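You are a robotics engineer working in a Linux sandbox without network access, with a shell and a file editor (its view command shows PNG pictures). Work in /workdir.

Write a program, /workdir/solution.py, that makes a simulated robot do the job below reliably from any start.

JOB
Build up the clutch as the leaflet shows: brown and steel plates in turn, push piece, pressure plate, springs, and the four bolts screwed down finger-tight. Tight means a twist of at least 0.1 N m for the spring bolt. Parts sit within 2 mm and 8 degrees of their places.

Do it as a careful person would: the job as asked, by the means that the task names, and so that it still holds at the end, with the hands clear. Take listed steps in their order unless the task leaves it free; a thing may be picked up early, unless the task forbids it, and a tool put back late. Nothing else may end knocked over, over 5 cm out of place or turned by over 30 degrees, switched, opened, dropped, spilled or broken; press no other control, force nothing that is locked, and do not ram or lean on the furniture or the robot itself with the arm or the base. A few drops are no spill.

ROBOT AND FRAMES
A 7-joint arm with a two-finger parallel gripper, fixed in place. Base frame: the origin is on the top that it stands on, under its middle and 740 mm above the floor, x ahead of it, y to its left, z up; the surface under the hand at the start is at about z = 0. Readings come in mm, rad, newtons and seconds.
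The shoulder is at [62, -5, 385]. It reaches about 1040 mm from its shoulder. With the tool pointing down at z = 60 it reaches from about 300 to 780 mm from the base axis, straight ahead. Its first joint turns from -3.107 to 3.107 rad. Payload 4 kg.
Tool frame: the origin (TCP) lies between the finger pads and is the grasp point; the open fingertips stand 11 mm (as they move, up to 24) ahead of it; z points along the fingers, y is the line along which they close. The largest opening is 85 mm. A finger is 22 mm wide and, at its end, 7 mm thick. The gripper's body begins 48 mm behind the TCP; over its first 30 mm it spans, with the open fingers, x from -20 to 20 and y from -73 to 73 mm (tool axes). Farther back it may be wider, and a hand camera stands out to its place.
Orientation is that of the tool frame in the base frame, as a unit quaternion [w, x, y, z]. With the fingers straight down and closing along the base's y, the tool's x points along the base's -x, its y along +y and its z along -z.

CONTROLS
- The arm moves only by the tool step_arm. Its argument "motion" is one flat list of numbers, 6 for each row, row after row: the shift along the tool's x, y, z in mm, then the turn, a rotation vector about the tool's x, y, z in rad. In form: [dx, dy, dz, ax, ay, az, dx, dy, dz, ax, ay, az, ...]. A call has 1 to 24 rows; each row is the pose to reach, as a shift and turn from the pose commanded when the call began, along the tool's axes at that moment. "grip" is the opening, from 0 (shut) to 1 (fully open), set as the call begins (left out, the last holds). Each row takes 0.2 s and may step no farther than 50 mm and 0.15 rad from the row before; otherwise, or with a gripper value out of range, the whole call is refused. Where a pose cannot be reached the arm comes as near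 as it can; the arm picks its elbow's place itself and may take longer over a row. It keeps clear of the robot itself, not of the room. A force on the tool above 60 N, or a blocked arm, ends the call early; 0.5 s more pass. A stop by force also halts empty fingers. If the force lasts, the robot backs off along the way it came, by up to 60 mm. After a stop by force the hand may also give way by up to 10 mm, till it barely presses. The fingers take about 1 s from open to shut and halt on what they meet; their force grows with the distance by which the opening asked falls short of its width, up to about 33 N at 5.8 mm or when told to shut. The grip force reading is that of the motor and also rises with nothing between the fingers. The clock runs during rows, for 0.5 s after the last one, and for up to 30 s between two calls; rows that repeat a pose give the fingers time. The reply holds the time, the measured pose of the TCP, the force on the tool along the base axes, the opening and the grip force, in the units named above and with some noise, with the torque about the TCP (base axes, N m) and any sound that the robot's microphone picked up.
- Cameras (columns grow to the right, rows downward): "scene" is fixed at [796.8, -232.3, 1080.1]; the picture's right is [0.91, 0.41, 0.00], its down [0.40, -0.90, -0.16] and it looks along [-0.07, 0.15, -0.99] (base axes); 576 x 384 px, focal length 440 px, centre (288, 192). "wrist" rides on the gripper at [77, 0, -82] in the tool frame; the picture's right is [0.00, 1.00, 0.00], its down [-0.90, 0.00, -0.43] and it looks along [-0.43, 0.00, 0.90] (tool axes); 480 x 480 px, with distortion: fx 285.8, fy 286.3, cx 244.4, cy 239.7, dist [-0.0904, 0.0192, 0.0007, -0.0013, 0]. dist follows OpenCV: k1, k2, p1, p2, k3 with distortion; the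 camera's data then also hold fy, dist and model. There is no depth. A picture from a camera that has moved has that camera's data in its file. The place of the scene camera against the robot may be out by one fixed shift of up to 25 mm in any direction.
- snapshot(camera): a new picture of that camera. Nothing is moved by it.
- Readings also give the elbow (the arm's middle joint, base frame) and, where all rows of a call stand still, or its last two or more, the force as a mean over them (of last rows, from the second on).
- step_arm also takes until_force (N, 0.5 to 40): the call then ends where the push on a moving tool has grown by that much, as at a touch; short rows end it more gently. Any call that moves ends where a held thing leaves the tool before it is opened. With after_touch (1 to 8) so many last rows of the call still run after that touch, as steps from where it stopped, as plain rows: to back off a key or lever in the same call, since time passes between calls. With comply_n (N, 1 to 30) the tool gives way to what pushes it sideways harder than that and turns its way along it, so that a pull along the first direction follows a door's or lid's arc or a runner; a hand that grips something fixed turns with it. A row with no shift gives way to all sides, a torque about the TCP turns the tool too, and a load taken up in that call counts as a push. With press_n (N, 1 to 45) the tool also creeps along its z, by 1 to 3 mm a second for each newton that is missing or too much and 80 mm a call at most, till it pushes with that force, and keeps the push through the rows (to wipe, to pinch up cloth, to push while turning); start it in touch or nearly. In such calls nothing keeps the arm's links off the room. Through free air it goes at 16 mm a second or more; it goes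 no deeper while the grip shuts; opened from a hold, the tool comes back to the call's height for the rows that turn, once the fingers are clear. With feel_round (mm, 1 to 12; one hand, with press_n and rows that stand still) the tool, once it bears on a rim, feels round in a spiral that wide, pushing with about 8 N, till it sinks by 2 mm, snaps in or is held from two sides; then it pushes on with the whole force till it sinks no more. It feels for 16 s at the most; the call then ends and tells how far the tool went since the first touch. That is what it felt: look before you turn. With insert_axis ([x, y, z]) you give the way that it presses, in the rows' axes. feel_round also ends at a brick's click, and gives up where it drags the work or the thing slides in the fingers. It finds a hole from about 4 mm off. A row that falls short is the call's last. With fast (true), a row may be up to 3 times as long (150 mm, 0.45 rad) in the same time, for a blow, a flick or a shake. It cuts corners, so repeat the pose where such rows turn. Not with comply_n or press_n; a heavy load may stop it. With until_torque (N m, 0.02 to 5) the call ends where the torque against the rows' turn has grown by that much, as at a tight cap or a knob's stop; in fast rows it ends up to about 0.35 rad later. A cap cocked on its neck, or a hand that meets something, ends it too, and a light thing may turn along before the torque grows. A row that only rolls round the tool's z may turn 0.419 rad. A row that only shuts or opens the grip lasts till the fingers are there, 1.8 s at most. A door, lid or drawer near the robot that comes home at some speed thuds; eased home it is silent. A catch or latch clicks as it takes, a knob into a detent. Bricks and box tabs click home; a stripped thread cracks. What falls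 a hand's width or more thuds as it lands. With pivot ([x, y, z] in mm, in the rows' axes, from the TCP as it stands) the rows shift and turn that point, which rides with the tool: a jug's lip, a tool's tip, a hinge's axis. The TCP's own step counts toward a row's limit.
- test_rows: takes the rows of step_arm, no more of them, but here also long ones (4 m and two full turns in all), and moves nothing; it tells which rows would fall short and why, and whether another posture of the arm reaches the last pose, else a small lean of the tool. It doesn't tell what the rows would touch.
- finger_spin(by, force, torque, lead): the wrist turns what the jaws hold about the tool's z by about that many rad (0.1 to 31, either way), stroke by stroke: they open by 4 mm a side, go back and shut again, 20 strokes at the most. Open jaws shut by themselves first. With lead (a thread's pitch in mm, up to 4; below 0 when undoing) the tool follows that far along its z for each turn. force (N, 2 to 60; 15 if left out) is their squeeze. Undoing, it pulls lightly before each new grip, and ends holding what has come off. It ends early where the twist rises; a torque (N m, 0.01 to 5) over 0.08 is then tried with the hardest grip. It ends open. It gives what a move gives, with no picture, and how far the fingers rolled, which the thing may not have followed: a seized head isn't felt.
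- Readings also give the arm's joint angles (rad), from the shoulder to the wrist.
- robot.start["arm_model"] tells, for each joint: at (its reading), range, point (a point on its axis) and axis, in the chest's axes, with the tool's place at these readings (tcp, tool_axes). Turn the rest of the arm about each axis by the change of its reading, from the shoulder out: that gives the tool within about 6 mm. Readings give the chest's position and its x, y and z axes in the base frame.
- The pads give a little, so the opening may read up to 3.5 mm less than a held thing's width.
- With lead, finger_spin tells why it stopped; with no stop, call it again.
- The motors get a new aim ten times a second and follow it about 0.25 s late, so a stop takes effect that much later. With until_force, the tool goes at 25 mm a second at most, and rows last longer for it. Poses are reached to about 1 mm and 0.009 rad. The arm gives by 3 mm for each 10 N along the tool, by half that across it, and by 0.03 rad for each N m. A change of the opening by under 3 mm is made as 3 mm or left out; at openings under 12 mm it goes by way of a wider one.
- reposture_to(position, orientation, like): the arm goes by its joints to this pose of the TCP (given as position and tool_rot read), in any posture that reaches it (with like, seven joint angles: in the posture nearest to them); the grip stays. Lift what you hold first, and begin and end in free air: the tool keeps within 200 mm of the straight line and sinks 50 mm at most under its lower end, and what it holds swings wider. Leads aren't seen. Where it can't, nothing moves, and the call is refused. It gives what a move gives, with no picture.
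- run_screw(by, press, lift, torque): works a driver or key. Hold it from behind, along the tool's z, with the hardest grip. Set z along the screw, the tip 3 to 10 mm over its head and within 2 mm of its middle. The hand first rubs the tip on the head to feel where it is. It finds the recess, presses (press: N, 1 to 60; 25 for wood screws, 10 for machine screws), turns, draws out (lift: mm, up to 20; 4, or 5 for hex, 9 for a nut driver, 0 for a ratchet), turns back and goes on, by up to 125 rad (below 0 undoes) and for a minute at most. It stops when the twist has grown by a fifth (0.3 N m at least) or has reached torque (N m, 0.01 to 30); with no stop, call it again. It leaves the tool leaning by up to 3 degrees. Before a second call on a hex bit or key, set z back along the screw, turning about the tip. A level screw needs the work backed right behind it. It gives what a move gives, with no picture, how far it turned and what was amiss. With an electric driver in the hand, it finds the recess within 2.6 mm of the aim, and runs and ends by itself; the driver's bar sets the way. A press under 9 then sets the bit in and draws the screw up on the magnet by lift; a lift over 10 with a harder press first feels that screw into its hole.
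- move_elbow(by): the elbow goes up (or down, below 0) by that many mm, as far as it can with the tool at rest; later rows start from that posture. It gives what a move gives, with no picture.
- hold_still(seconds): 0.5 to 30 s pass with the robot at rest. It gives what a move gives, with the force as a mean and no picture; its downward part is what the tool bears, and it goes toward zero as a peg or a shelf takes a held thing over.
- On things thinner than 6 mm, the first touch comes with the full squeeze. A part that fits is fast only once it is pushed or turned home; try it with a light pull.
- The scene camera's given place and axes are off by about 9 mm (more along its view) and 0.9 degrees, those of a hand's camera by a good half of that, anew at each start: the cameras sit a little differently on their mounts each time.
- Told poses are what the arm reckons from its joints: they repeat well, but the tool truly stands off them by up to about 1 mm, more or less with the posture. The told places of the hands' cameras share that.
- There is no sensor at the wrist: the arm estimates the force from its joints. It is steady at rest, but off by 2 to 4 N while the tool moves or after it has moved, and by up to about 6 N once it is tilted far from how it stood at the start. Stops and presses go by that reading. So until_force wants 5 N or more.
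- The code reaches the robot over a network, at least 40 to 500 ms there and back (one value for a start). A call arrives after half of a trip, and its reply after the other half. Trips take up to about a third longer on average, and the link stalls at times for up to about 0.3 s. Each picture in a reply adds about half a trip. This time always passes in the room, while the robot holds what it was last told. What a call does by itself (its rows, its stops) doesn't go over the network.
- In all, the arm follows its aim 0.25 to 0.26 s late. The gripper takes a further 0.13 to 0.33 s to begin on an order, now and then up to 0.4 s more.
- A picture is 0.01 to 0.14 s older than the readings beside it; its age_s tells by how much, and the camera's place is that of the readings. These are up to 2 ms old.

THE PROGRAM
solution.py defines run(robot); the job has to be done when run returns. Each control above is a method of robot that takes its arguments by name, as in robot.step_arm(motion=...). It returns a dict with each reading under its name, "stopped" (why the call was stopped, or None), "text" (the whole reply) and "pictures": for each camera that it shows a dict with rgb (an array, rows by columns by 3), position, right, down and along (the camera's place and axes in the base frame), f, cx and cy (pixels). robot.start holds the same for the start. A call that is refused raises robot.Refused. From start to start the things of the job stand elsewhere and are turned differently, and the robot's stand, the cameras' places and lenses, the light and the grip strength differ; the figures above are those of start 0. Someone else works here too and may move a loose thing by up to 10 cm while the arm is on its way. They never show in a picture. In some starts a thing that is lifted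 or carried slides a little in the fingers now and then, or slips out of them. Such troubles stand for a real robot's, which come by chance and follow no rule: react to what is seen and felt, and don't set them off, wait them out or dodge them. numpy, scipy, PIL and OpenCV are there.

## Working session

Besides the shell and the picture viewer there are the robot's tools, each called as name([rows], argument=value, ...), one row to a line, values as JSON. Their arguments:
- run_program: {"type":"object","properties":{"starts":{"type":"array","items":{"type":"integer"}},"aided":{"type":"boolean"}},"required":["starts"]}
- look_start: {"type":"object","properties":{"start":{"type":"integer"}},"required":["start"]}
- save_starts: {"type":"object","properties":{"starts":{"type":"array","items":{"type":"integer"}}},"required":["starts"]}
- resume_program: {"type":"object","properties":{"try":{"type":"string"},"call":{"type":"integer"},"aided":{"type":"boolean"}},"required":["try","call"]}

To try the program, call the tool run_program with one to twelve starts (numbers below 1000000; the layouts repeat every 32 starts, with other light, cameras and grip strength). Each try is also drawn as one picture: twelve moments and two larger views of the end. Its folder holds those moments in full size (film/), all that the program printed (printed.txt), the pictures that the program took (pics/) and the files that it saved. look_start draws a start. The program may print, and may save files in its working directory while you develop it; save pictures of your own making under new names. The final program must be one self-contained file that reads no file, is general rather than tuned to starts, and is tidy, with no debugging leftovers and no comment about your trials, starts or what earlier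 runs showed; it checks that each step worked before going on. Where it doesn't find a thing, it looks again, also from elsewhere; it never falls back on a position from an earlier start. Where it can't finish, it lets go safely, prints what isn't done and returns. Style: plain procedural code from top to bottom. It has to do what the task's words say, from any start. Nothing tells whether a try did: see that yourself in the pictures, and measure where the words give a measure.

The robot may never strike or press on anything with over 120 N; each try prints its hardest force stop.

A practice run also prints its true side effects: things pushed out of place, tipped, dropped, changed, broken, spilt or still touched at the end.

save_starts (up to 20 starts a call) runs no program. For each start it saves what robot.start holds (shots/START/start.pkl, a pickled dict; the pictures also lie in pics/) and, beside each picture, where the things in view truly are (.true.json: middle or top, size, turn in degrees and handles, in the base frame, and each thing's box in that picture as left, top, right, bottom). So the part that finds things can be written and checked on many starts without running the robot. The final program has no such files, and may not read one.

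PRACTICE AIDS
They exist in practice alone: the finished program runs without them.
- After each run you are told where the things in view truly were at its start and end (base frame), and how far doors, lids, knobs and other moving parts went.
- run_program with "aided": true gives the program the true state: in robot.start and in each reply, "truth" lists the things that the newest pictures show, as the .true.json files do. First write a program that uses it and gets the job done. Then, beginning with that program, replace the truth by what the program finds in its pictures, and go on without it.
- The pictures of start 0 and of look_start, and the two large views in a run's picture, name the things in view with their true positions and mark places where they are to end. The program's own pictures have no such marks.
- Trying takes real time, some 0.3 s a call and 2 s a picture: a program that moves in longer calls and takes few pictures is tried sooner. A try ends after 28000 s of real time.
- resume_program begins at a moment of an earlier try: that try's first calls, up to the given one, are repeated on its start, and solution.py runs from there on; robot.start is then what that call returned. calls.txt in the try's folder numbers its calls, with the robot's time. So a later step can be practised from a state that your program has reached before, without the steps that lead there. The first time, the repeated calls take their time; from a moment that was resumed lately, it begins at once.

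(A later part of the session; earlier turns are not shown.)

```bash
cd /workdir; ls; wc -l src/*.py dev/*; cat src/1_base.py
```

```text
__pycache__
bak
dev
pics
runs
shots
solution.py
src
start0
v
   387 src/1_base.py
   263 src/2_vision.py
   305 src/3_parts.py
   141 src/4_look.py
   185 src/5_plan.py
   235 src/6_work.py
    35 dev/base0.py
    67 dev/base1.py
    40 dev/base2.py
     3 dev/build.sh
     8 dev/ed.py
    33 dev/exp_bolts.py
    45 dev/exp_rings.py
    54 dev/g.py
     3 dev/lg.sh
     1 dev/m0.npy
     6 dev/m1.py
    28 dev/m2.py
    12 dev/mont.py
    39 dev/off.py
    69 dev/rec.py
     6 dev/sn.py
    13 dev/t_far.py
    21 dev/t_plan.py
    11 dev/t_survey.py
    11 dev/tru.py
    18 dev/x_collect.py
    28 dev/x_grips.py
    29 dev/x_steel.py
  2096 total
"""Builds up the clutch: seven plates, push piece, pressure plate, four springs, four bolts.

The scene camera finds the basket roughly. The wrist camera is then calibrated on the basket's
posts and finds everything else. Lengths are in mm, angles in rad, poses are 4 x 4 matrices in
the base frame. The board frame lies on the table under the basket's middle, with x towards the
steel plates and y towards the leaflet.
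"""
from functools import cache, partial
from itertools import pairwise, product
from types import SimpleNamespace

import cv2
import numpy as np
from scipy.ndimage import gaussian_filter1d, map_coordinates, minimum_filter1d
from scipy.optimize import least_squares
from scipy.spatial.transform import Rotation

DEG = np.pi / 180
UP = np.array([0.0, 0.0, 1.0])

# The parts board and the basket, in the board frame.
BOARD_TOP, RAIL_TOP = 12.0, 22.0
STACK_FOOT, HUB_FLOOR, HUB_TOP, RIM_TOP, POST_TOP = 46.0, 65.5, 68.0, 72.0, 97.0
POSTS = np.array([[18, 18, 0], [-18, -18, 0], [-18, 18, 0], [18, -18, 0]], float)
FIXTURES = (  # x from, x to, y from, y to, top
    [(-407, 407, -230, 86, BOARD_TOP), (-12, 12, -122, -98, 29), (-86, 86, -220, -190, 28)]
    + [(x, x + 295, row + side - 4, row + side + 4, RAIL_TOP)
       for x in (-402, 107) for row in (8, -148) for side in (-22, 22)])
WORK_AREA, CELL = (-500, 500, -290, 180), 2.0

# Each kind of part as a stack of cylinders along its own z: radius, from, to.
SHAPES = {
    "friction plate": [(53.5, -1.5, 1.5)],
    "steel plate": [(53.5, -1, 1)],
    "pressure plate": [(54, 0, 7.5), (12.6, 7.5, 24.5)],
    "push piece": [(3.5, -16, 0), (9, 0, 1.5), (5.9, 1.5, 18.3)],
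    "spring": [(10, -12.5, 12.5)],
    "bolt": [(3, -14.5, 0), (10.3, 0, 1.7), (7.4, 1.7, 10.4)],
}
HEX_CORNER = SHAPES["bolt"][2][0]
# Rounded edges show a little inside these shapes.
LOOKS = {**SHAPES, "spring": [(9.4, -10.7, 10.7)], "pressure plate": [(54, 7.3, 7.5), (12.6, 7.5, 24.5)]}
RINGS = ("friction plate", "steel plate")
PLATES = RINGS + ("pressure plate",)
COUNTS = {"pressure plate": 1, "friction plate": 4, "steel plate": 3, "spring": 4, "push piece": 1, "bolt": 4}
# Where the pads hold a solid part: level on its axis, width, wanted contact below, lowest fingertip.
HOLDS = {"pressure plate": (18.5, 25.5, 6, 9.5), "push piece": (14.5, 11.7, 3.5, 3.5),
         "spring": (7, 19.5, 4.5, -10), "bolt": (7, 13, 4, 3)}
RIM_HOLDS = {"push piece": (0.8, 18), "bolt": (0.8, 20.6)}
# Pinches across a ring's band: turn from a tab or gap, radius, width, shortest line of contact, cost.
RING_HOLDS = {"friction plate": [(0, 51.2, 21, 8, 0)],
              "steel plate": [(0, 44.8, 17.5, 18, 0), (15 * DEG, 45.5, 15.5, 7, 0.8)]}  # two teeth, or one
# Ways to close in on a part, the roomiest first: extra opening, gap to its neighbours, cost.
APPROACHES = ((8, 5, 0), (8, 3, 0.4), (7, 1, 1.2), (4.5, 1, 2), (4.5, 0, 3))
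# From how high a part may be let go to slide down to its seat.
HIGHEST_RELEASE = {"friction plate": 86, "steel plate": 91, "pressure plate": 87, "push piece": 75, "spring": 95, "bolt": 106.1}
PERIODS = {"friction plate": 45 * DEG, "steel plate": 30 * DEG, "pressure plate": 90 * DEG, "bolt": 60 * DEG}
RESTING_LEANS = {"push piece": (0, 102, 180), "spring": (0, 90), "bolt": (0, 63, 115, 180)}  # degrees

PITCH, TIGHT = 1.25, 0.16  # the bolts' thread, and the twist in N m at which turning ends

# The wrist camera's nominal place in the tool frame.
EYE = np.array([77.0, 0.0, -82.0])

S = SimpleNamespace()  # what is known about the robot and the scene


# ---------------------------------------------------------------- poses

def pose_of(position=(0, 0, 0), turn=(0, 0, 0)):
    """The pose with this position and this rotation vector."""
    pose = np.eye(4)
    pose[:3, :3] = cv2.Rodrigues(np.array(turn, float))[0]
    pose[:3, 3] = position
    return pose


def turn_of(pose):
    return Rotation.from_matrix(pose[:3, :3]).as_rotvec()


def placed(pose, points):
    return np.asarray(points, float) @ pose[:3, :3].T + pose[:3, 3]


def local(pose, points):
    return (np.asarray(points, float) - pose[:3, 3]) @ pose[:3, :3]


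def moved_to(pose, position):
    pose = pose.copy()
    pose[:3, 3] = position
    return pose


def raised(pose, height):
    return moved_to(pose, pose[:3, 3] + height * UP)


def spin(angle):
    return pose_of(turn=angle * UP)


def between(start, goal, share):
    step = np.linalg.inv(start) @ goal
    return start @ pose_of(share * step[:3, 3], share * turn_of(step))


def distance(a, b):
    return float(np.linalg.norm(a[:3, 3] - b[:3, 3]))


def lean_of(pose):
    """The angle between the pose's z and the vertical."""
    return float(np.arccos(np.clip(pose[2, 2], -1, 1)))


def heading_of(pose):
    return float(np.arctan2(pose[1, 0], pose[0, 0]))


def wrapped(angle, period=2 * np.pi):
    return (angle + period / 2) % period - period / 2


def outward(angles):
    angles = np.asarray(angles, float)
    return np.stack([np.cos(angles), np.sin(angles), 0 * angles], -1)


def hand_down(heading, tilt=0.0):
    """Fingers down, the camera towards the heading; a tilt swings the fingertips that way too."""
    return spin(heading) @ pose_of(turn=(np.pi, 0, 0)) @ pose_of(turn=(0, tilt, 0))


# ---------------------------------------------------------------- the arm's and the hand's shape

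def measure_arm(start):
    model = start["arm_model"]
    points = np.array(model["point"] + [model["tcp"]], float)
    S.links = np.linalg.norm(np.diff(points[1::2], axis=0), axis=1)
    S.shoulder = np.array([*points[0, :2], points[1, 2]]) + start["chest position"]
    S.limits = np.array(model["range"], float)


def arm_at(joints):
    """The tool's pose, and the places of elbow and wrist, at these joint angles."""
    pose, places = pose_of(S.shoulder) @ spin(joints[0]), []
    for bend, roll, link in zip(joints[1::2], joints[2::2], S.links):
        pose = pose @ pose_of(turn=(0, bend, 0)) @ pose_of((0, 0, link), -roll * UP)
        places.append(pose[:3, 3])
    return pose @ spin(np.pi), places[0], places[1]


def joints_for(tool):
    """Joint angles with the elbow up that reach this pose with room to spare, or None."""
    upper, fore, hand = S.links
    wrist = tool[:3, 3] - hand * tool[:3, 2] - S.shoulder
    cosine = (wrist @ wrist - upper ** 2 - fore ** 2) / (2 * upper * fore)
    if not np.cos(S.limits[3, 1] - 0.08) < cosine < np.cos(0.42):
        return None
    swing, elbow = np.arctan2(wrist[1], wrist[0]), np.arccos(cosine)
    shoulder = (np.arctan2(np.hypot(*wrist[:2]), wrist[2])
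                - np.arctan2(fore * np.sin(elbow), upper + fore * cosine))
    rest = (spin(swing) @ pose_of(turn=(0, shoulder + elbow, 0))).T @ tool @ spin(np.pi)
    first, last = np.arctan2(rest[1, 2], rest[0, 2]), np.arctan2(rest[2, 1], -rest[2, 0])
    bend = np.arccos(np.clip(rest[2, 2], -1, 1))
    if abs(first) > 2.2:
        first, bend, last = wrapped(first + np.pi), -bend, wrapped(last + np.pi)
    joints = np.array([swing, shoulder, 0, elbow, -first, bend, -last])
    return joints if abs(bend) < S.limits[5, 1] - 0.15 and abs(last) < 2.8 else None


def awkwardness(joints):
    """Grows towards a straight wrist, a stretched elbow and the ends of the wrist's rolls."""
    return (12 * max(0, 0.4 - abs(joints[5])) + 3 * max(0, 0.7 - joints[3])
            + 0.3 * abs(joints[4]) + 0.2 * abs(joints[6]) + 2 * max(0, abs(joints[6]) - 2))


def tip_reach(width):
    """How far the fingertips stand ahead of the TCP at this opening."""
    return 24.4 - 13.3 * ((width - 8) / 77) ** 2


def hand_boxes(width):
    """The hand at this opening as boxes in the tool frame: (x range, y range, z range)."""
    half, tip = width / 2, tip_reach(width)
    boxes = []
    for side in (1, -1):
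        for x, y, z in ((11, (half, half + 7), (tip - 38, tip)),
                        (8, (half + 7, half + 13.5), (tip - 40, tip - 6)),
                        (20, (half, half + 31), (tip - 58, tip - 36))):
            boxes.append(((-x, x), sorted(side * v for v in y), z))
    return boxes + [((-20, 20), (-73, 73), (-100, -38 - width / 8)),
                    ((-52, 40), (-45, 45), (-165, -82)),
                    ((40, 100), (-18, 18), (-135, -78)),
                    ((35, 86), (-48, 48), (-165, -138)),
                    ((-48, 48), (-48, 48), (-360, -165))]


@cache
def hand_points(width):
    """Points on the hand's surface in the tool frame, and the room each of them needs."""
    points, room = [], []
    for number, box in enumerate(hand_boxes(width)):
        finger = number in (0, 1, 3, 4)
        gap = 3.7 if finger else 10 if number < 7 else 24
        axes = [np.linspace(low, high, int((high - low) / gap) + 2) for low, high in box]
        grid = np.stack(np.meshgrid(*axes, indexing="ij"), -1).reshape(-1, 3)
        grid = grid[np.isclose(grid[:, :, None], np.array(box, float)).any(axis=(1, 2))]
        points.append(grid)
        room.append(np.full(len(grid), 0.0 if finger else 6.0))
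    return np.vstack(points), np.concatenate(room)


# ---------------------------------------------------------------- what stands in the way

@cache
def surface_points(kind):
    """Points that cover a part, in its own frame."""
    if kind in RINGS:
        radii = np.arange(41, 62, 2.0) if kind == "friction plate" else np.arange(37.5, 54, 2.0)
        return np.vstack([radius * outward(np.arange(0, 2 * np.pi, 0.025)) + z * UP
                          for radius in radii for z in SHAPES[kind][0][1:]])
    rounds = []
    for radius, low, high in SHAPES[kind]:
        levels = [(radius, z) for z in np.arange(low, high, 1.5)]
        levels += [(r, z) for r in np.arange(radius, 0, -1.5) for z in (low, high)]
        rounds += [r * outward(np.arange(0, 2 * np.pi, 1.2 / r)) + z * UP for r, z in levels]
    return np.vstack(rounds)


def cells_of(points):
    """Rows and columns of the relief under these points."""
    spots = np.rint(local(S.board, points)[..., :2] + 600).astype(int).clip(0, 1199)
    return spots[..., 1], spots[..., 0]


def bare_relief():
    """The heights of table, board, basket, leaflet and robot stand, on a 1 mm grid."""
    x, y = np.meshgrid(np.arange(-600.0, 600), np.arange(-600.0, 600))
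    relief = np.clip(1.45 * (y - S.leaflet_foot), 0, 280)
    for x0, x1, y0, y1, top in FIXTURES:
        relief[(x >= x0) & (x <= x1) & (y >= y0) & (y <= y1)] = top
    for radius, top in ((76, 40), (62, RIM_TOP), (56, STACK_FOOT), (39.5, HUB_TOP), (33, HUB_FLOOR)):
        relief[np.hypot(x, y) <= radius] = top
    relief[np.hypot(abs(x) - 18, abs(y) - 18) <= 6] = POST_TOP
    stand = local(S.board, S.shoulder)
    for radius, top in ((170, 130), (70, 450)):
        near = np.hypot(x - stand[0], y - stand[1]) <= radius
        relief[near] = np.maximum(relief[near], top)
    return (relief + S.board[2, 3]).astype(np.float32)


def widened(relief, margin):
    shape = cv2.MORPH_ELLIPSE if margin < 6 else cv2.MORPH_RECT
    return cv2.dilate(relief, cv2.getStructuringElement(shape, (2 * margin + 1,) * 2))


def relief_without(spared=None):
    """The heights of everything known, but for one loose part."""
    exact, rough = np.zeros_like(S.bare), np.zeros_like(S.bare)
    for part in S.parts + S.fitted:
        if part is not spared:
            points = placed(part.pose, surface_points(part.kind))
            np.maximum.at(exact if part.measured else rough, cells_of(points), points[:, 2])
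    return np.maximum(S.bare, np.maximum(widened(exact, 1), widened(rough, 3)))


def clearance(tool, hand, relief):
    """How far the hand could sink from this pose before it meets the relief."""
    points = placed(tool, hand[0])
    return float((points[:, 2] - hand[1] - relief[cells_of(points)]).min())


def arm_clearance(joints, hand, relief):
    tool, elbow, wrist = arm_at(joints)
    forearm = np.linspace(elbow, wrist, 8)
    return min(clearance(tool, hand, relief), float((forearm[:, 2] - 60 - relief[cells_of(forearm)]).min()))


# ---------------------------------------------------------------- moving

def note(reply, settled=True):
    """Takes in a reply's readings, and keeps track of the pose that the arm was last told."""
    w, x, y, z = reply["tool_rot"]
    S.tool = pose_of(reply["position"], Rotation.from_quat([x, y, z, w]).as_rotvec())
    S.joints, S.width = np.array(reply["joint angles"]), reply["width"]
    S.holding = reply["finger_force"] > 10 and "left the tool" not in (reply["stopped"] or "")
    if reply["stopped"] or S.aim is None or distance(S.aim, S.tool) > 3:
        S.aim = S.tool
    elif settled:
        S.aim = between(S.aim, S.tool, 0.3)
    return reply


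def steps_between(start, goal, step):
    way = np.linalg.inv(start) @ goal
    count = int(max(np.linalg.norm(way[:3, 3]) / step, np.linalg.norm(turn_of(way)) / 0.12)) + 1
    return [between(start, goal, (k + 1) / count) for k in range(count)]


def rows_to(poses):
    """Poses as the arm's rows: shifts and turns from the pose that it was last told."""
    steps = [np.linalg.inv(S.aim) @ pose for pose in poses]
    return [float(x) for step in steps for x in (*step[:3, 3], *turn_of(step))]


def move(goal, step=40.0, via=(), **options):
    """Moves the tool along straight lines. Returns why it ended early, or None."""
    poses = [pose for leg in pairwise([S.aim, *via, goal]) for pose in steps_between(*leg, step)]
    for _ in range(4 + len(poses) // 24):
        reply = S.robot.step_arm(motion=rows_to(poses[:24]), **options)
        S.aim, poses = poses[:24][-1], poses[24:]
        note(reply, settled="until_force" not in options)
        if reply["stopped"] or (not poses and distance(S.tool, goal) < 3):
            return reply["stopped"]
        poses = steps_between(S.aim, (poses or [goal])[0], step) + poses[1:]
    return "out of reach"


def feel_to(goal, step=2.0, force=7.0):
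    """Moves gently until the goal or a touch. Returns how far from the goal it ended."""
    for _ in range(2):
        if not move(goal, step, until_force=force):
            return 0.0
    return distance(S.tool, goal)


def settle_at(goal):
    """Repeats a pose until the readings agree closely with it."""
    for _ in range(4):
        if move(goal) or distance(S.tool, goal) < 0.45:
            return


def set_grip(opening):
    rows = 2 + int(abs(opening - S.width) / 17)
    reply = S.robot.step_arm(motion=[0.0] * 6 * rows, grip=float(np.clip(opening / 85, 0, 1)))
    return note(reply, settled=False)


def reposture(goal, joints):
    x, y, z, w = Rotation.from_matrix(goal[:3, :3]).as_quat().tolist()
    try:
        reply = S.robot.reposture_to(position=goal[:3, 3].tolist(), orientation=[w, x, y, z],
                                     like=joints.tolist())
    except S.robot.Refused:
        return False
    S.aim = goal
    return not note(reply)["stopped"]


def travel(goal, opening=None):
    """Takes the empty hand to a pose, as high over everything as needed. Tells if it got there."""
    opening = S.width if opening is None else opening
    relief, hand = widened(relief_without(), 15), hand_points(max(opening, S.width))
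    if opening > S.width + 3:
        move(raised(S.aim, max(0, 15 - clearance(S.aim, hand, relief))))
        set_grip(opening)
    for rise, drop in sorted(product((0, 50, 110, 200), repeat=2), key=sum):
        first = S.joints if rise == 0 else joints_for(raised(S.aim, rise))
        last = joints_for(raised(goal, drop))
        if first is None or last is None:
            continue
        if min(arm_clearance(joints, hand, relief) for joints in np.linspace(first, last, 25)) < 25:
            continue
        if rise:
            move(raised(S.aim, rise))
        if reposture(raised(goal, drop), last):
            if opening < S.width - 3:
                set_grip(opening)
            return not (drop and move(goal, 25))
        break
    set_grip(opening)
    return not move(goal, via=route(S.aim, goal, hand, relief, 25))


def route(start, goal, body, relief, margin):
    """Poses between two poses that rise once and sink once, and keep a body over the relief."""
    poses = [start, *steps_between(start, goal, 20)]
    least = np.array([pose[2, 3] + margin - clearance(pose, body, relief) for pose in poses])
    least[[0, -1]] = np.maximum(least[[0, -1]], (start[2, 3], goal[2, 3]))
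    heights = np.minimum(np.maximum.accumulate(least), np.maximum.accumulate(least[::-1])[::-1])
    return [moved_to(pose, (*pose[:2, 3], height)) for pose, height in zip(poses, heights)]
```

```bash
cd /workdir; cat src/2_vision.py src/3_parts.py
```

```text
# ---------------------------------------------------------------- pictures

def prepared(shot, width=None):
    """A camera's picture with its lens, its pose and its colours; width is the hand's opening."""
    axes = np.array([shot["right"], shot["down"], shot["along"]], float).T
    smooth = cv2.GaussianBlur(shot["rgb"].astype(np.float32), (0, 0), 0.8)
    red, green, blue = cv2.split(np.log(smooth + 6))
    picture = SimpleNamespace(
        told=pose_of(shot["position"], Rotation.from_matrix(axes).as_rotvec()),
        focal=np.array([shot["f"], shot.get("fy", shot["f"])]),
        centre=np.array([shot["cx"], shot["cy"]]) - 0.5,
        dist=np.array(shot.get("dist", np.zeros(5)), float),
        tones=np.sqrt(shot["rgb"].astype(np.float32) / 255),
        light=green, redness=red - green, blueness=blue - red,
        free=np.ones(green.shape, np.uint8), tool=S.tool, width=width, contrast={}, tints={}, ground={})
    picture.pose = picture.told
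    if width is not None:
        remount(picture)
    return picture


def remount(picture):
    """Applies the wrist camera's calibration to a picture and masks the hand in it."""
    picture.pose = picture.told @ S.mount
    picture.free[:] = 1
    for box in hand_boxes(picture.width)[:6]:
        corners = project(picture, placed(picture.tool, list(product(*box))))
        cv2.fillConvexPoly(picture.free, cv2.convexHull(corners.round().astype(np.int32)), 0)
    half, tip = picture.width / 2, tip_reach(picture.width)
    for side in (1, -1):
        linkage = [(x, side * y, z) for x in (-20, 20)
                   for y, z in ((half, tip - 38), (half + 31, tip - 38), (0, -48), (0, -80), (73, -80))]
        corners = project(picture, placed(picture.tool, linkage))
        cv2.fillConvexPoly(picture.free, cv2.convexHull(corners.round().astype(np.int32)), 0)
    picture.free = cv2.erode(picture.free, np.ones((7, 7), np.uint8), borderValue=0)


def take_picture(camera="wrist"):
    shot = S.robot.snapshot(camera=camera)["pictures"][camera]
    return prepared(shot, S.width if camera == "wrist" else None)


def project(picture, points, pose=None):
    """The pixels (column, row) at which these points show."""
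    seen = local(picture.pose if pose is None else pose, points)
    flat = np.clip(seen[..., :2] / np.maximum(seen[..., 2:], 1), -2, 2)
    x, y = flat[..., 0], flat[..., 1]
    k1, k2, p1, p2, k3 = picture.dist
    square = x * x + y * y
    gain = 1 + square * (k1 + square * (k2 + square * k3))
    bent = np.stack([x * gain + 2 * p1 * x * y + p2 * (square + 2 * x * x),
                     y * gain + p1 * (square + 2 * y * y) + 2 * p2 * x * y], -1)
    return bent * picture.focal + picture.centre


def sample(layer, pixels):
    return map_coordinates(layer, [pixels[..., 1], pixels[..., 0]], order=1, mode="nearest")


def in_view(picture, pixels):
    rows, columns = picture.free.shape
    column, row = np.rint(np.moveaxis(pixels, -1, 0)).astype(int)
    inside = (column > 1) & (column < columns - 2) & (row > 1) & (row < rows - 2)
    return inside & (picture.free[row.clip(0, rows - 1), column.clip(0, columns - 1)] > 0)


def level_grid(middle, half, cell):
    """A level square of points around a middle."""
    steps = np.arange(-round(half / cell), round(half / cell) + 1) * cell
    x, y = np.meshgrid(steps, steps)
    return np.stack([x, y, 0 * x], -1) + middle


def band_mean(values, known, inner, outer, cell):
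    """The mean of a map's known values over a round band about each cell, and the known share."""
    size = int(outer / cell) + 1
    radius = np.hypot(*np.mgrid[-size:size + 1, -size:size + 1]) * cell
    kernel = np.clip((outer - radius) / cell + 0.5, 0, 1) - np.clip((inner - radius) / cell + 0.5, 0, 1) * (inner > 0)
    kernel = (kernel / kernel.sum()).astype(np.float32)
    total, share = (cv2.filter2D(layer.astype(np.float32), -1, kernel, borderType=cv2.BORDER_CONSTANT)
                    for layer in (values * known, known))
    return total / np.maximum(share, 0.05), share


def peaks(score, least, apart):
    """The cells of a map's peaks, the highest first."""
    score, found = score.astype(np.float32), []
    while score.max() > least and len(found) < 12:
        row, column = np.unravel_index(score.argmax(), score.shape)
        found.append((row, column))
        cv2.circle(score, (int(column), int(row)), int(apart), float(least) - 1, -1)
    return found


# ---------------------------------------------------------------- fitting outlines to pictures

def circle(radius, height, count, middle=(0, 0, 0)):
    """An outline: rows of a point and the outline's direction there, in a part's frame."""
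    angles = (np.arange(count) + 0.5) * 2 * np.pi / count
    return np.c_[radius * outward(angles) + height * UP + middle, outward(angles + np.pi / 2)]


def trace(picture, pose, outline):
    """Where an outline shows in a picture, and the directions across it there."""
    pixels = project(picture, placed(pose, outline[:, :3]))
    along = project(picture, placed(pose, outline[:, :3] + 0.1 * outline[:, 3:])) - pixels
    along /= np.maximum(np.linalg.norm(along, axis=-1, keepdims=True), 1e-9)
    return pixels, along[..., ::-1] * (1, -1)


def nearest_edges(picture, pixels, across, reach):
    """How far from each pixel, across the outline, the clearest edge lies, and how clear it is."""
    steps = np.arange(-reach - 2, reach + 2.01, 0.25)
    lines = pixels[:, None] + steps[:, None] * across[:, None]
    along = across[:, None, ::-1] * (1, -1)
    profile = np.array([sum(sample(picture.tones[..., channel], lines + side * along) for side in (-1, 0, 1))
                        for channel in range(3)]) / 3
    slopes = 4 * gaussian_filter1d(profile, 2.5, axis=2, order=1)
    strength = np.sqrt(slopes.mean(0) ** 2 + 9 * slopes.var(0))
    peak = np.zeros(strength.shape, bool)
    peak[:, 8:-8] = (strength[:, 8:-8] >= strength[:, 7:-9]) & (strength[:, 8:-8] > strength[:, 9:-7])
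    best = (peak * np.sqrt(strength) * np.exp(-0.5 * (steps / reach) ** 2)).argmax(1).clip(1)
    index = np.arange(len(best))
    before, top, after = (strength[index, best + k] for k in (-1, 0, 1))
    shift = steps[best] + 0.125 * np.clip((before - after) / np.minimum(before - 2 * top + after, -1e-9), -1, 1)
    return shift, peak[index, best] * top / (top + 0.012)


def fit(pictures, outline_for, pose, spread, reaches, axes=np.eye(3)):
    """Fits a part's pose to the edges in pictures. Returns the pose and the share that agrees.

    outline_for gives the outline seen from a place in the part's frame. spread tells how far
    each of the pose's shifts and turns along the axes may plausibly be off; zero holds it fixed.
    """
    spread, change, agreeing = np.array(spread, float), np.zeros(6), 0.0

    def changed(by):
        shift, turn = (by * spread).reshape(2, 3) @ axes.T
        return moved_to(pose_of(turn=turn) @ pose, pose[:3, 3] + shift)

    for reach in reaches:
        matches = []
        for picture in pictures:
            outline = outline_for(local(changed(change), picture.pose[:3, 3]))
            pixels, across = trace(picture, changed(change), outline)
            seen = in_view(picture, pixels)
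            if seen.sum() > 5:
                shift, weight = nearest_edges(picture, pixels[seen], across[seen], reach)
                edges = pixels[seen] + shift[:, None] * across[seen]
                matches.append((picture, outline[seen, :3], edges, across[seen], weight))
        if not matches:
            return pose, 0.0

        def misses(by):
            trial = changed(by)
            return np.concatenate([((project(picture, placed(trial, points)) - edges) * across).sum(1)
                                   for picture, points, edges, across, _ in matches])

        weights = np.concatenate([match[4] for match in matches])
        slopes = np.array([(misses(change + 0.01 * axis) - misses(change)) / 0.01 for axis in np.eye(6)]).T
        for _ in range(6):
            miss = misses(change)
            trust = weights / (1 + (miss / (0.3 * reach)) ** 2) ** 2
            change = change - np.linalg.solve(slopes.T * trust @ slopes + np.eye(6), slopes.T @ (trust * miss) + change)
        agreeing = float(np.mean((abs(misses(change)) < 0.8) & (weights > 0.4)))
    return changed(change), agreeing


def edge_scores(picture, points, directions, blur):
    """For many trial outlines at once: how clearly the picture has edges along each of them."""
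    if blur not in picture.contrast:
        smooth = cv2.GaussianBlur(picture.tones, (0, 0), blur)
        grey = smooth.mean(2, keepdims=True)
        layers = np.concatenate([grey, 1.7 * (smooth - grey)], 2)
        slope = np.gradient(layers, axis=1) + 1j * np.gradient(layers, axis=0)
        power = (abs(slope) ** 2).sum(2)
        picture.contrast[blur] = (slope ** 2).sum(2) / (power + (0.012 / blur) ** 2)
    pixels = project(picture, points)
    along = (project(picture, points + 0.1 * directions) - pixels) @ (1, 1j)
    field = picture.contrast[blur]
    value = sample(field.real, pixels) + 1j * sample(field.imag, pixels)
    agreement = -(value * np.conj(along) ** 2).real / np.maximum(abs(along) ** 2, 1e-12)
    seen = in_view(picture, pixels)
    return (np.maximum(agreement, 0) ** 2 * seen).sum(-1) / np.maximum(seen.sum(-1), 0.3 * seen.shape[-1])


def shift_scores(pictures, outline_for, pose, shifts, blur):
    """For each of these shifts of a part, how well its outline lies on edges."""
    scores = 0
    for picture in pictures:
        outline = outline_for(local(pose, picture.pose[:3, 3]))
        scores = scores + edge_scores(picture, placed(pose, outline[:, :3]) + shifts[:, None],
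                                      outline[:, 3:] @ pose[:3, :3].T, blur) / len(pictures)
    return scores


# ---------------------------------------------------------------- the basket and the calibration

def find_board(picture):
    """The board's rough pose from the scene camera: the basket's green foot, and the brown plates."""
    grid = level_grid((500, 0, 20), 700, 2.5)
    pixels = project(picture, grid)
    seen = in_view(picture, pixels)
    redness, blueness = sample(picture.redness, pixels), sample(picture.blueness, pixels)
    redness, blueness = redness - np.median(redness[seen]), blueness - np.median(blueness[seen])
    green = np.clip(np.minimum(-redness - 0.1, 0.06 - redness - blueness) / 0.08, 0, 1)
    inside, outside = (band_mean(blueness, seen, *band, 2.5)[0] for band in ((0, 62), (85, 105)))
    foot, share = band_mean(green, seen, 66, 78, 2.5)
    score = (foot - band_mean(green, seen, 82, 95, 2.5)[0] + 0.5 * np.clip(inside - outside, -1, 0.4)) * (share > 0.95)
    basket = grid[np.unravel_index(score.argmax(), score.shape)]
    brown = band_mean(redness, seen, 43, 52, 2.5)[0] - np.maximum(
        band_mean(redness, seen, 25, 36, 2.5)[0], band_mean(redness, seen, 60, 70, 2.5)[0])
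    brown[(np.linalg.norm(grid - basket, axis=2) > 420) | (share < 0.7)] = 0
    plates = [grid[cell] for cell in peaks(brown, max(0.05, 0.5 * brown.max()), 40)]
    if score.max() < 0.24 or not plates:
        return None
    x, y, _ = np.mean(plates, axis=0) - basket
    return pose_of(basket * (1, 1, 0), (np.arctan2(y, x) - np.arctan2(-70, -255)) * UP)


def post_outline(eye):
    return np.vstack([circle(radius, 0, 24, post) for post in POSTS for radius in (4, 6)])


def find_posts(picture, guess, within):
    """Searches a picture for the four post tops around a guess. Returns their pose, or None."""
    best = (0.0, None)
    for height in (-8, -4, 0, 4, 8):
        grid = level_grid(guess[:3, 3] + height * UP, within + 40, 0.5)
        pixels = project(picture, grid)
        light, seen = sample(picture.light, pixels), in_view(picture, pixels)
        bore, wall, around = (band_mean(light, seen, *band, 0.5)[0] for band in ((0, 3), (4.3, 5.7), (6.8, 8)))
        response = np.clip(np.minimum(wall - bore, 2 * (wall - around)), 0, 1) * seen
        size = len(grid) - 120
        for angle in heading_of(guess) + np.arange(-45, 45, 1.5) * DEG:
            corners = np.rint(placed(spin(angle), POSTS) / 0.5).astype(int) + 60
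            total = sum(response[y:y + size, x:x + size] for x, y, _ in corners)
            row, column = np.unravel_index(total.argmax(), total.shape)
            if total.max() > best[0]:
                best = (total.max(), pose_of(grid[row + 60, column + 60], angle * UP))
    if best[1] is None:
        return None
    pose, agreeing = fit([picture], post_outline, best[1], (3, 3, 6, 0, 0, 0.05), (2.5, 1.5, 1.5))
    return pose if agreeing > 0.42 else None


def adjust_mount(views, posts, height_spread):
    """Finds the camera's mount and the posts' pose that agree best with all views of the posts."""
    pixels = [project(picture, placed(seen, POSTS)) for picture, seen in views]

    def misses(x):
        mount = pose_of(x[:3], x[3:6] / 200)
        points = placed(moved_to(spin(x[9] / 25) @ posts, posts[:3, 3] + x[6:9]), POSTS)
        slips = x[10:].reshape(-1, 3)
        seen = [(project(picture, points + slip, picture.told @ mount) - target).ravel() / 0.15
                for (picture, _), target, slip in zip(views, pixels, slips)]
        return np.concatenate(seen + [x[:3] / 5, x[3:6] / 2, [x[8] / height_spread], slips.ravel() / 0.25])

    x = least_squares(misses, np.zeros(10 + 3 * len(views)), loss="soft_l1", f_scale=2).x
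    S.mount = pose_of(x[:3], x[3:6] / 200)
    return moved_to(spin(x[9] / 25) @ posts, posts[:3, 3] + x[6:9])


# ---------------------------------------------------------------- how the parts look

def line(start, end, count):
    way = np.subtract(end, start, dtype=float)
    return np.c_[start + np.outer((np.arange(count) + 0.5) / count, way), np.tile(way / np.linalg.norm(way), (count, 1))]


def repeated(outline, times):
    """An outline copied so many times round the z axis."""
    turns = [spin(2 * np.pi * k / times) for k in range(times)]
    return np.vstack([placed(turn, outline.reshape(-1, 3)).reshape(-1, 6) for turn in turns])


def arc(radius, start, end, count):
    angles = np.linspace(start, end, count) * DEG
    return np.c_[radius * outward(angles), outward(angles + np.pi / 2)]


@cache
def ring_outline(kind):
    """A ring's edges, each running with the plate on its left. A tab or a gap lies along x."""
    if kind == "friction plate":
        return repeated(np.vstack([
            arc(53.5, 11, 34, 6), arc(41, 0, 37.5, 6) * (1, 1, 1, -1, -1, -1), line((61.5, -4.5, 0), (61.5, 4.5, 0), 3),
            line((54.5, -6, 0), (60.5, -6, 0), 3), line((60.5, 6, 0), (54.5, 6, 0), 3)]), 8)
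    tooth = np.vstack([line((37.5, 3, 0), (37.5, -3, 0), 2), line((40, 4.25, 0), (38, 4.25, 0), 2),
                       line((38, -4.25, 0), (40, -4.25, 0), 2)])
    return repeated(np.vstack([arc(53.5, 0, 25, 6), arc(41, -4, 4, 2) * (1, 1, 1, -1, -1, -1),
                               placed(spin(15 * DEG), tooth.reshape(-1, 3)).reshape(-1, 6)]), 12)


def buried(kind, points):
    """Which of these points, in a part's frame, lie inside it."""
    radius, inside = np.hypot(points[..., 0], points[..., 1]), False
    for outer, low, high in LOOKS[kind]:
        across = radius
        if kind == "bolt" and outer == HEX_CORNER:
            across = abs(points @ outward(np.array([30, 90, 150]) * DEG).T).max(-1) / np.cos(30 * DEG)
        inside = inside | (across < outer - 0.05) & (points[..., 2] > low + 0.05) & (points[..., 2] < high - 0.05)
    return inside


def outline_of(kind, eye):
    """The edges of a part that can be seen from a place in its frame."""
    if kind in RINGS:
        edges = ring_outline(kind).copy()
        wall_hidden = np.cross(edges[:, 3:], eye - edges[:, :3])[:, 2] > 0
        edges[:, 2] = np.sign(eye[2]) * SHAPES[kind][0][2] * wall_hidden
        return edges
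    edges = []
    for radius, low, high in LOOKS[kind]:
        if kind == "bolt" and radius == HEX_CORNER:
            corner, neighbour = radius * outward([0, 60 * DEG])
            edges.append(repeated(np.vstack([line(corner + z * UP, neighbour + z * UP, 4) for z in (low, high)]
                                            + [line(corner + low * UP, corner + high * UP, 4)]), 6))
            continue
        edges += [circle(radius, z, int(min(4 * radius, 72))) for z in (low, high)[high - low < 1:]]
        graze = np.arccos(min(radius / np.hypot(*eye[:2]), 1))
        for side in radius * outward(np.arctan2(eye[1], eye[0]) + np.array([graze, -graze])):
            edges.append(line(side + low * UP, side + high * UP, int((high - low) / 2) + 1))
    if kind == "spring":
        edges += [circle(7.3, z, 32) for z in LOOKS[kind][0][1:]]
    if kind == "pressure plate":
        edges += [circle(6.8, 7.5, 32, post) for post in POSTS] + [circle(radius, 24.5, 28) for radius in (7.1, 11.2)]
    edges = np.vstack(edges)
    sights = eye - edges[:, :3]
    sights /= np.linalg.norm(sights, axis=1, keepdims=True)
    steps = np.r_[0.3, 0.7, np.arange(1.2, 30, 1.0)][:, None, None]
    return edges[~buried(kind, edges[:, :3] + steps * sights).any(0)]


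def tint(picture, kind):
    """How much each pixel has the colour of this kind of part, judged against the board's wood."""
    if kind in picture.tints:
        return picture.tints[kind]
    red, blue = picture.redness - S.wood[0], picture.blueness - S.wood[1]
    if kind == "friction plate":
        margin = np.minimum((red - 0.06) / 0.08, (blue + 0.62) / 0.15)
    elif kind == "push piece":
        margin = (-blue - 0.42) / 0.25
    elif kind == "spring":
        margin = (blue - 0.55) / 0.3
    else:
        margin = np.minimum(np.minimum((blue - 0.1) / 0.14, (0.7 - blue) / 0.15), (red + 0.3) / 0.08)
    picture.tints[kind] = np.clip(margin, 0, 1).astype(np.float32)
    return picture.tints[kind]


def measure_wood(pictures):
    points = placed(S.board, [(side * x, y, BOARD_TOP) for side in (-1, 1) for x in range(120, 400, 10) for y in (-72, 76)])
    colours = []
    for picture in pictures:
        pixels = project(picture, points)
        pixels = pixels[in_view(picture, pixels)]
        colours.append(np.c_[sample(picture.redness, pixels), sample(picture.blueness, pixels)])
    S.wood = np.median(np.vstack(colours), axis=0)


# ---------------------------------------------------------------- a part's exact pose

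def colour_share(pictures, kind, pose, shifts):
    """For each of these shifts of a part, how much of its body shows its colour."""
    body = np.vstack([circle(max(radius - 6, 0.6 * radius), (low + high) / 2, 6 + int(radius / 3))[:, :3]
                      for radius, low, high in SHAPES[kind]])
    total, count = 0, 0
    for picture in pictures:
        pixels = project(picture, placed(pose, body) + shifts[:, None])
        seen = in_view(picture, pixels)
        total, count = total + (sample(tint(picture, kind), pixels) * seen).sum(1), count + seen.sum(1)
    return total / np.maximum(count, 0.3 * len(body))


def refit(pictures, kind, pose, spread, reaches=(3, 2, 1.5), axes=np.eye(3)):
    """Fits a part from a close guess. Returns its pose and how well the pictures bear it out."""
    pose, agreeing = fit(pictures, partial(outline_of, kind), pose, spread, reaches, axes)
    return pose, agreeing * min(1.0, colour_share(pictures, kind, pose, np.zeros((1, 3)))[0] / 0.6)


def best_yaw(pictures, kind, pose):
    """The part turned about its own axis so that its tabs, teeth, holes or flats lie on edges."""
    if kind not in PERIODS:
        return pose
    turns = [pose @ spin(angle) for angle in np.arange(-0.5, 0.5, 1 / 15) * PERIODS[kind]]
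    return max(turns, key=lambda turn: shift_scores(pictures, partial(outline_of, kind), turn, np.zeros((1, 3)), 1.2))


def likeliest(pictures, kind, trials, count):
    """Of trial poses, each with its trial shifts, the few that match colour and edges best."""
    ranked, blur = [], 3.0 if kind in PLATES else 1.8
    for pose, shifts in trials:
        colour = colour_share(pictures, kind, pose, shifts)
        likely = np.argsort(-colour)[:max(150, len(shifts) // 8)]
        scores = 0.5 * colour[likely] + shift_scores(pictures, partial(outline_of, kind), pose, shifts[likely], blur)
        ranked.append((scores.max(), moved_to(pose, pose[:3, 3] + shifts[likely[scores.argmax()]])))
    return [pose for _, pose in sorted(ranked, key=lambda trial: -trial[0])[:count]]


def resting(kind, lean, heading):
    """A part's pose on a floor at height zero, its z leaning towards the heading."""
    turn = spin(heading) @ pose_of(turn=(0, lean, 0)) @ spin(30 * DEG)
    return raised(turn, -placed(turn, surface_points(kind))[:, 2].min())


def resolve(pictures, kind, place, within, floors, leans):
    """Searches pictures for a part that leans by one of these angles on one of these floors."""
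    shifts = level_grid(place * (1, 1, 0), within, 3.0 if kind in PLATES else 2.0).reshape(-1, 3)
    layers = [shifts + floor * UP for floor in floors]
    trials = []
    for lean in leans:
        if lean % 180 == 0:
            trials += [(resting(kind, lean * DEG, 0), layer) for layer in layers]
        else:
            step = 15 if lean in RESTING_LEANS.get(kind, ()) else 30
            trials += [(resting(kind, lean * DEG, heading * DEG), np.vstack(layers)) for heading in range(0, 360, step)]
    results = []
    for pose in likeliest(pictures, kind, trials, 6):
        pose = refit(pictures, kind, pose, (4, 4, 4, 0.1, 0.1, 0), (7, 4, 2.5) if kind in PLATES else (4, 2.5))[0]
        results.append(refit(pictures, kind, best_yaw(pictures, kind, pose), (2, 2, 2, 0.1, 0.1, 0.1)))
    return max(results, key=lambda result: result[1] - 0.015 * lean_of(result[0]))


def levelled(pose):
    """The pose with its z set upright."""
    axis = np.cross(pose[:3, 2], UP)
    turn = axis / max(np.linalg.norm(axis), 1e-9) * lean_of(pose)
    return moved_to(pose_of(turn=turn) @ pose, pose[:3, 3])


def floors_near(kind, place, relief):
    """The commonest heights on which a part may rest near a place."""
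    under = relief[cells_of(level_grid(place, 60 if kind in PLATES else 22, 2))]
    heights, counts = np.unique(2 * np.rint(under / 2), return_counts=True)
    return list(heights[np.argsort(-counts)[:4]])


def pose_in(pictures, kind, place, within, floors):
    """The pose of a part that lies near a place, and its quality."""
    pose, quality = resolve(pictures, kind, place, within, floors, RESTING_LEANS.get(kind, (0,)))
    if quality < 0.55:
        floors = np.arange(min(floors), max(floors) + 6, 7)
        leans = (10, 20, 32, 45, 60) if kind in PLATES else (20, 40, 78, 140)
        propped = resolve(pictures, kind, place, within, floors, leans)
        if propped[1] > quality + 0.05:
            pose, quality = propped
    if kind == "spring" and pose[2, 2] < 0:
        pose = pose @ pose_of(turn=(np.pi, 0, 0))
    if lean_of(pose) < 7 * DEG:
        upright = refit(pictures, kind, levelled(pose), (2, 2, 2, 0, 0, 0.1))
        if upright[1] > quality - 0.04:
            return upright
    return pose, quality


# ---------------------------------------------------------------- spotting parts from high up

def work_grid():
    return np.meshgrid(np.arange(*WORK_AREA[:2], CELL), np.arange(*WORK_AREA[2:], CELL))


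def ground_view(picture, height):
    """The pixels that show the work area at this height, and how far to trust each of them."""
    if height not in picture.ground:
        x, y = work_grid()
        eye = local(S.board, picture.pose[:3, 3])
        pixels = project(picture, placed(S.board, np.dstack([x, y, 0 * x + height])))
        slope_x, slope_y = (eye[0] - x) / (eye[2] - height), (eye[1] - y) / (eye[2] - height)
        weight = np.exp(-3 * (slope_x ** 2 + slope_y ** 2))
        for top, radius in ((40, 76), (RIM_TOP, 62)):
            weight *= np.hypot(x + slope_x * (top - height), y + slope_y * (top - height)) > radius
        weight *= (height == 0) | (y - slope_y * height > S.table_edge)
        picture.ground[height] = pixels.astype(np.float32), weight.astype(np.float32)
    return picture.ground[height]


def colour_map(pictures, kind, height):
    """How much of a part's colour shows over the work area at this height, and what of it is seen."""
    total, weights = 0, 0
    for picture in pictures:
        pixels, weight = ground_view(picture, height)
        weight = weight * cv2.remap(picture.free, pixels, None, cv2.INTER_NEAREST)
        total = total + weight * cv2.remap(tint(picture, kind), pixels, None, cv2.INTER_LINEAR)
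        weights = weights + weight
    return total / np.maximum(weights, 1e-3), weights > 0.03


def likeness(kind, colour, known):
    """How much the colour map about each cell looks like this kind of part."""
    def mean(values, inner, outer):
        value, share = band_mean(values, known, inner, outer, CELL)
        return value * np.minimum(share / 0.7, 1)

    if kind in RINGS:
        return mean(colour, 43, 52) - 0.5 * mean(colour, 20, 34) - 0.5 * mean(colour, 64, 72)
    if kind == "pressure plate":
        return np.minimum(mean(colour, 43, 52), mean(colour, 10, 38)) - mean(colour, 60, 70)
    return mean(colour, 0, 9) - 0.7 * mean(colour, 16, 20)


def measure_table(pictures):
    """Finds how far bare table reaches: to its front edge, and back to the leaflet's foot."""
    x, y = work_grid()
    (grey, known), (blue, _) = (colour_map(pictures, kind, 0) for kind in ("bolt", "spring"))
    covered = ((grey + blue > 0.3) | ~known).astype(np.uint8)
    covered = cv2.morphologyEx(covered, cv2.MORPH_CLOSE, np.ones((3, 3), np.uint8))
    covered = cv2.morphologyEx(covered, cv2.MORPH_OPEN, np.ones((3, 17), np.uint8)) > 0
    foot = minimum_filter1d(np.where(covered & (y > 95), y, y.max()).min(0), 25) - 5
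    S.leaflet_foot = np.interp(np.arange(-600, 600), x[0], foot)
    S.table_edge = np.median(np.where(covered & (y < -240), y, y.min()).max(0)) + 3
    S.bare = bare_relief()


def hide(pictures, points, margin):
    """Masks what shows at these points, and so many pixels around them."""
    for picture in pictures:
        pixels = project(picture, points)
        shade = np.zeros_like(picture.free)
        shade[tuple(np.rint(pixels[in_view(picture, pixels)][:, ::-1]).astype(int).T)] = 1
        picture.free[cv2.dilate(shade, np.ones((2 * margin + 1,) * 2, np.uint8)) > 0] = 0


def spots_of(pictures, kind):
    """Rough places of whatever looks like this kind of part outside the basket, the likeliest first."""
    x, y = work_grid()
    heights, scores = (4, 14, 24, 34), []
    for height in heights:
        colour, known = colour_map(pictures, kind, height)
        score = likeness(kind, colour, known & (np.hypot(x, y) > 78))
        scores.append(score * (y < S.leaflet_foot[x.astype(int) + 600] - 12))
    level = np.argmax(scores, axis=0)
    cells = peaks(np.max(scores, axis=0), *((0.3, 22) if kind in PLATES else (0.2, 9)))
    return [placed(S.board, (x[cell], y[cell], heights[level[cell]])) for cell in cells]


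def nearest_views(pictures, place):
    """The three pictures that show a place from nearest above."""
    around = place + 20 * outward(np.arange(6))
    showing = [picture for picture in pictures if in_view(picture, project(picture, around)).mean() > 0.4]
    return sorted(showing, key=lambda picture: np.linalg.norm((picture.pose[:3, 3] - place)[:2]))[:3]


def new_part(kind, pose, quality=0.0):
    return SimpleNamespace(kind=kind, pose=pose, quality=quality, measured=quality > 0.5, tries=0)


def parts_in(pictures):
    """Lists the loose parts outside the basket that pictures from high up show."""
    S.parts = []
    for kind in COUNTS:
        missing = COUNTS[kind] - sum(part.kind == kind for part in S.fitted)
        relief, found = relief_without(), []
        for place in spots_of(pictures, kind)[:missing + 2 * (missing > 0)]:
            views = nearest_views(pictures, place)
            if not views:
                continue
            pose, quality = pose_in(views, kind, place, 9, floors_near(kind, place, relief))
            if all(distance(pose, other.pose) > 8 for other in found):
                found.append(new_part(kind, pose, quality))
        found.sort(key=lambda part: -part.quality)
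        S.parts += found[:missing]
        S.spares[kind] = found[missing:]
        for part in found[:missing]:
            if part.measured and kind != "spring":
                hide(pictures, placed(part.pose, surface_points(kind)), 4)
```

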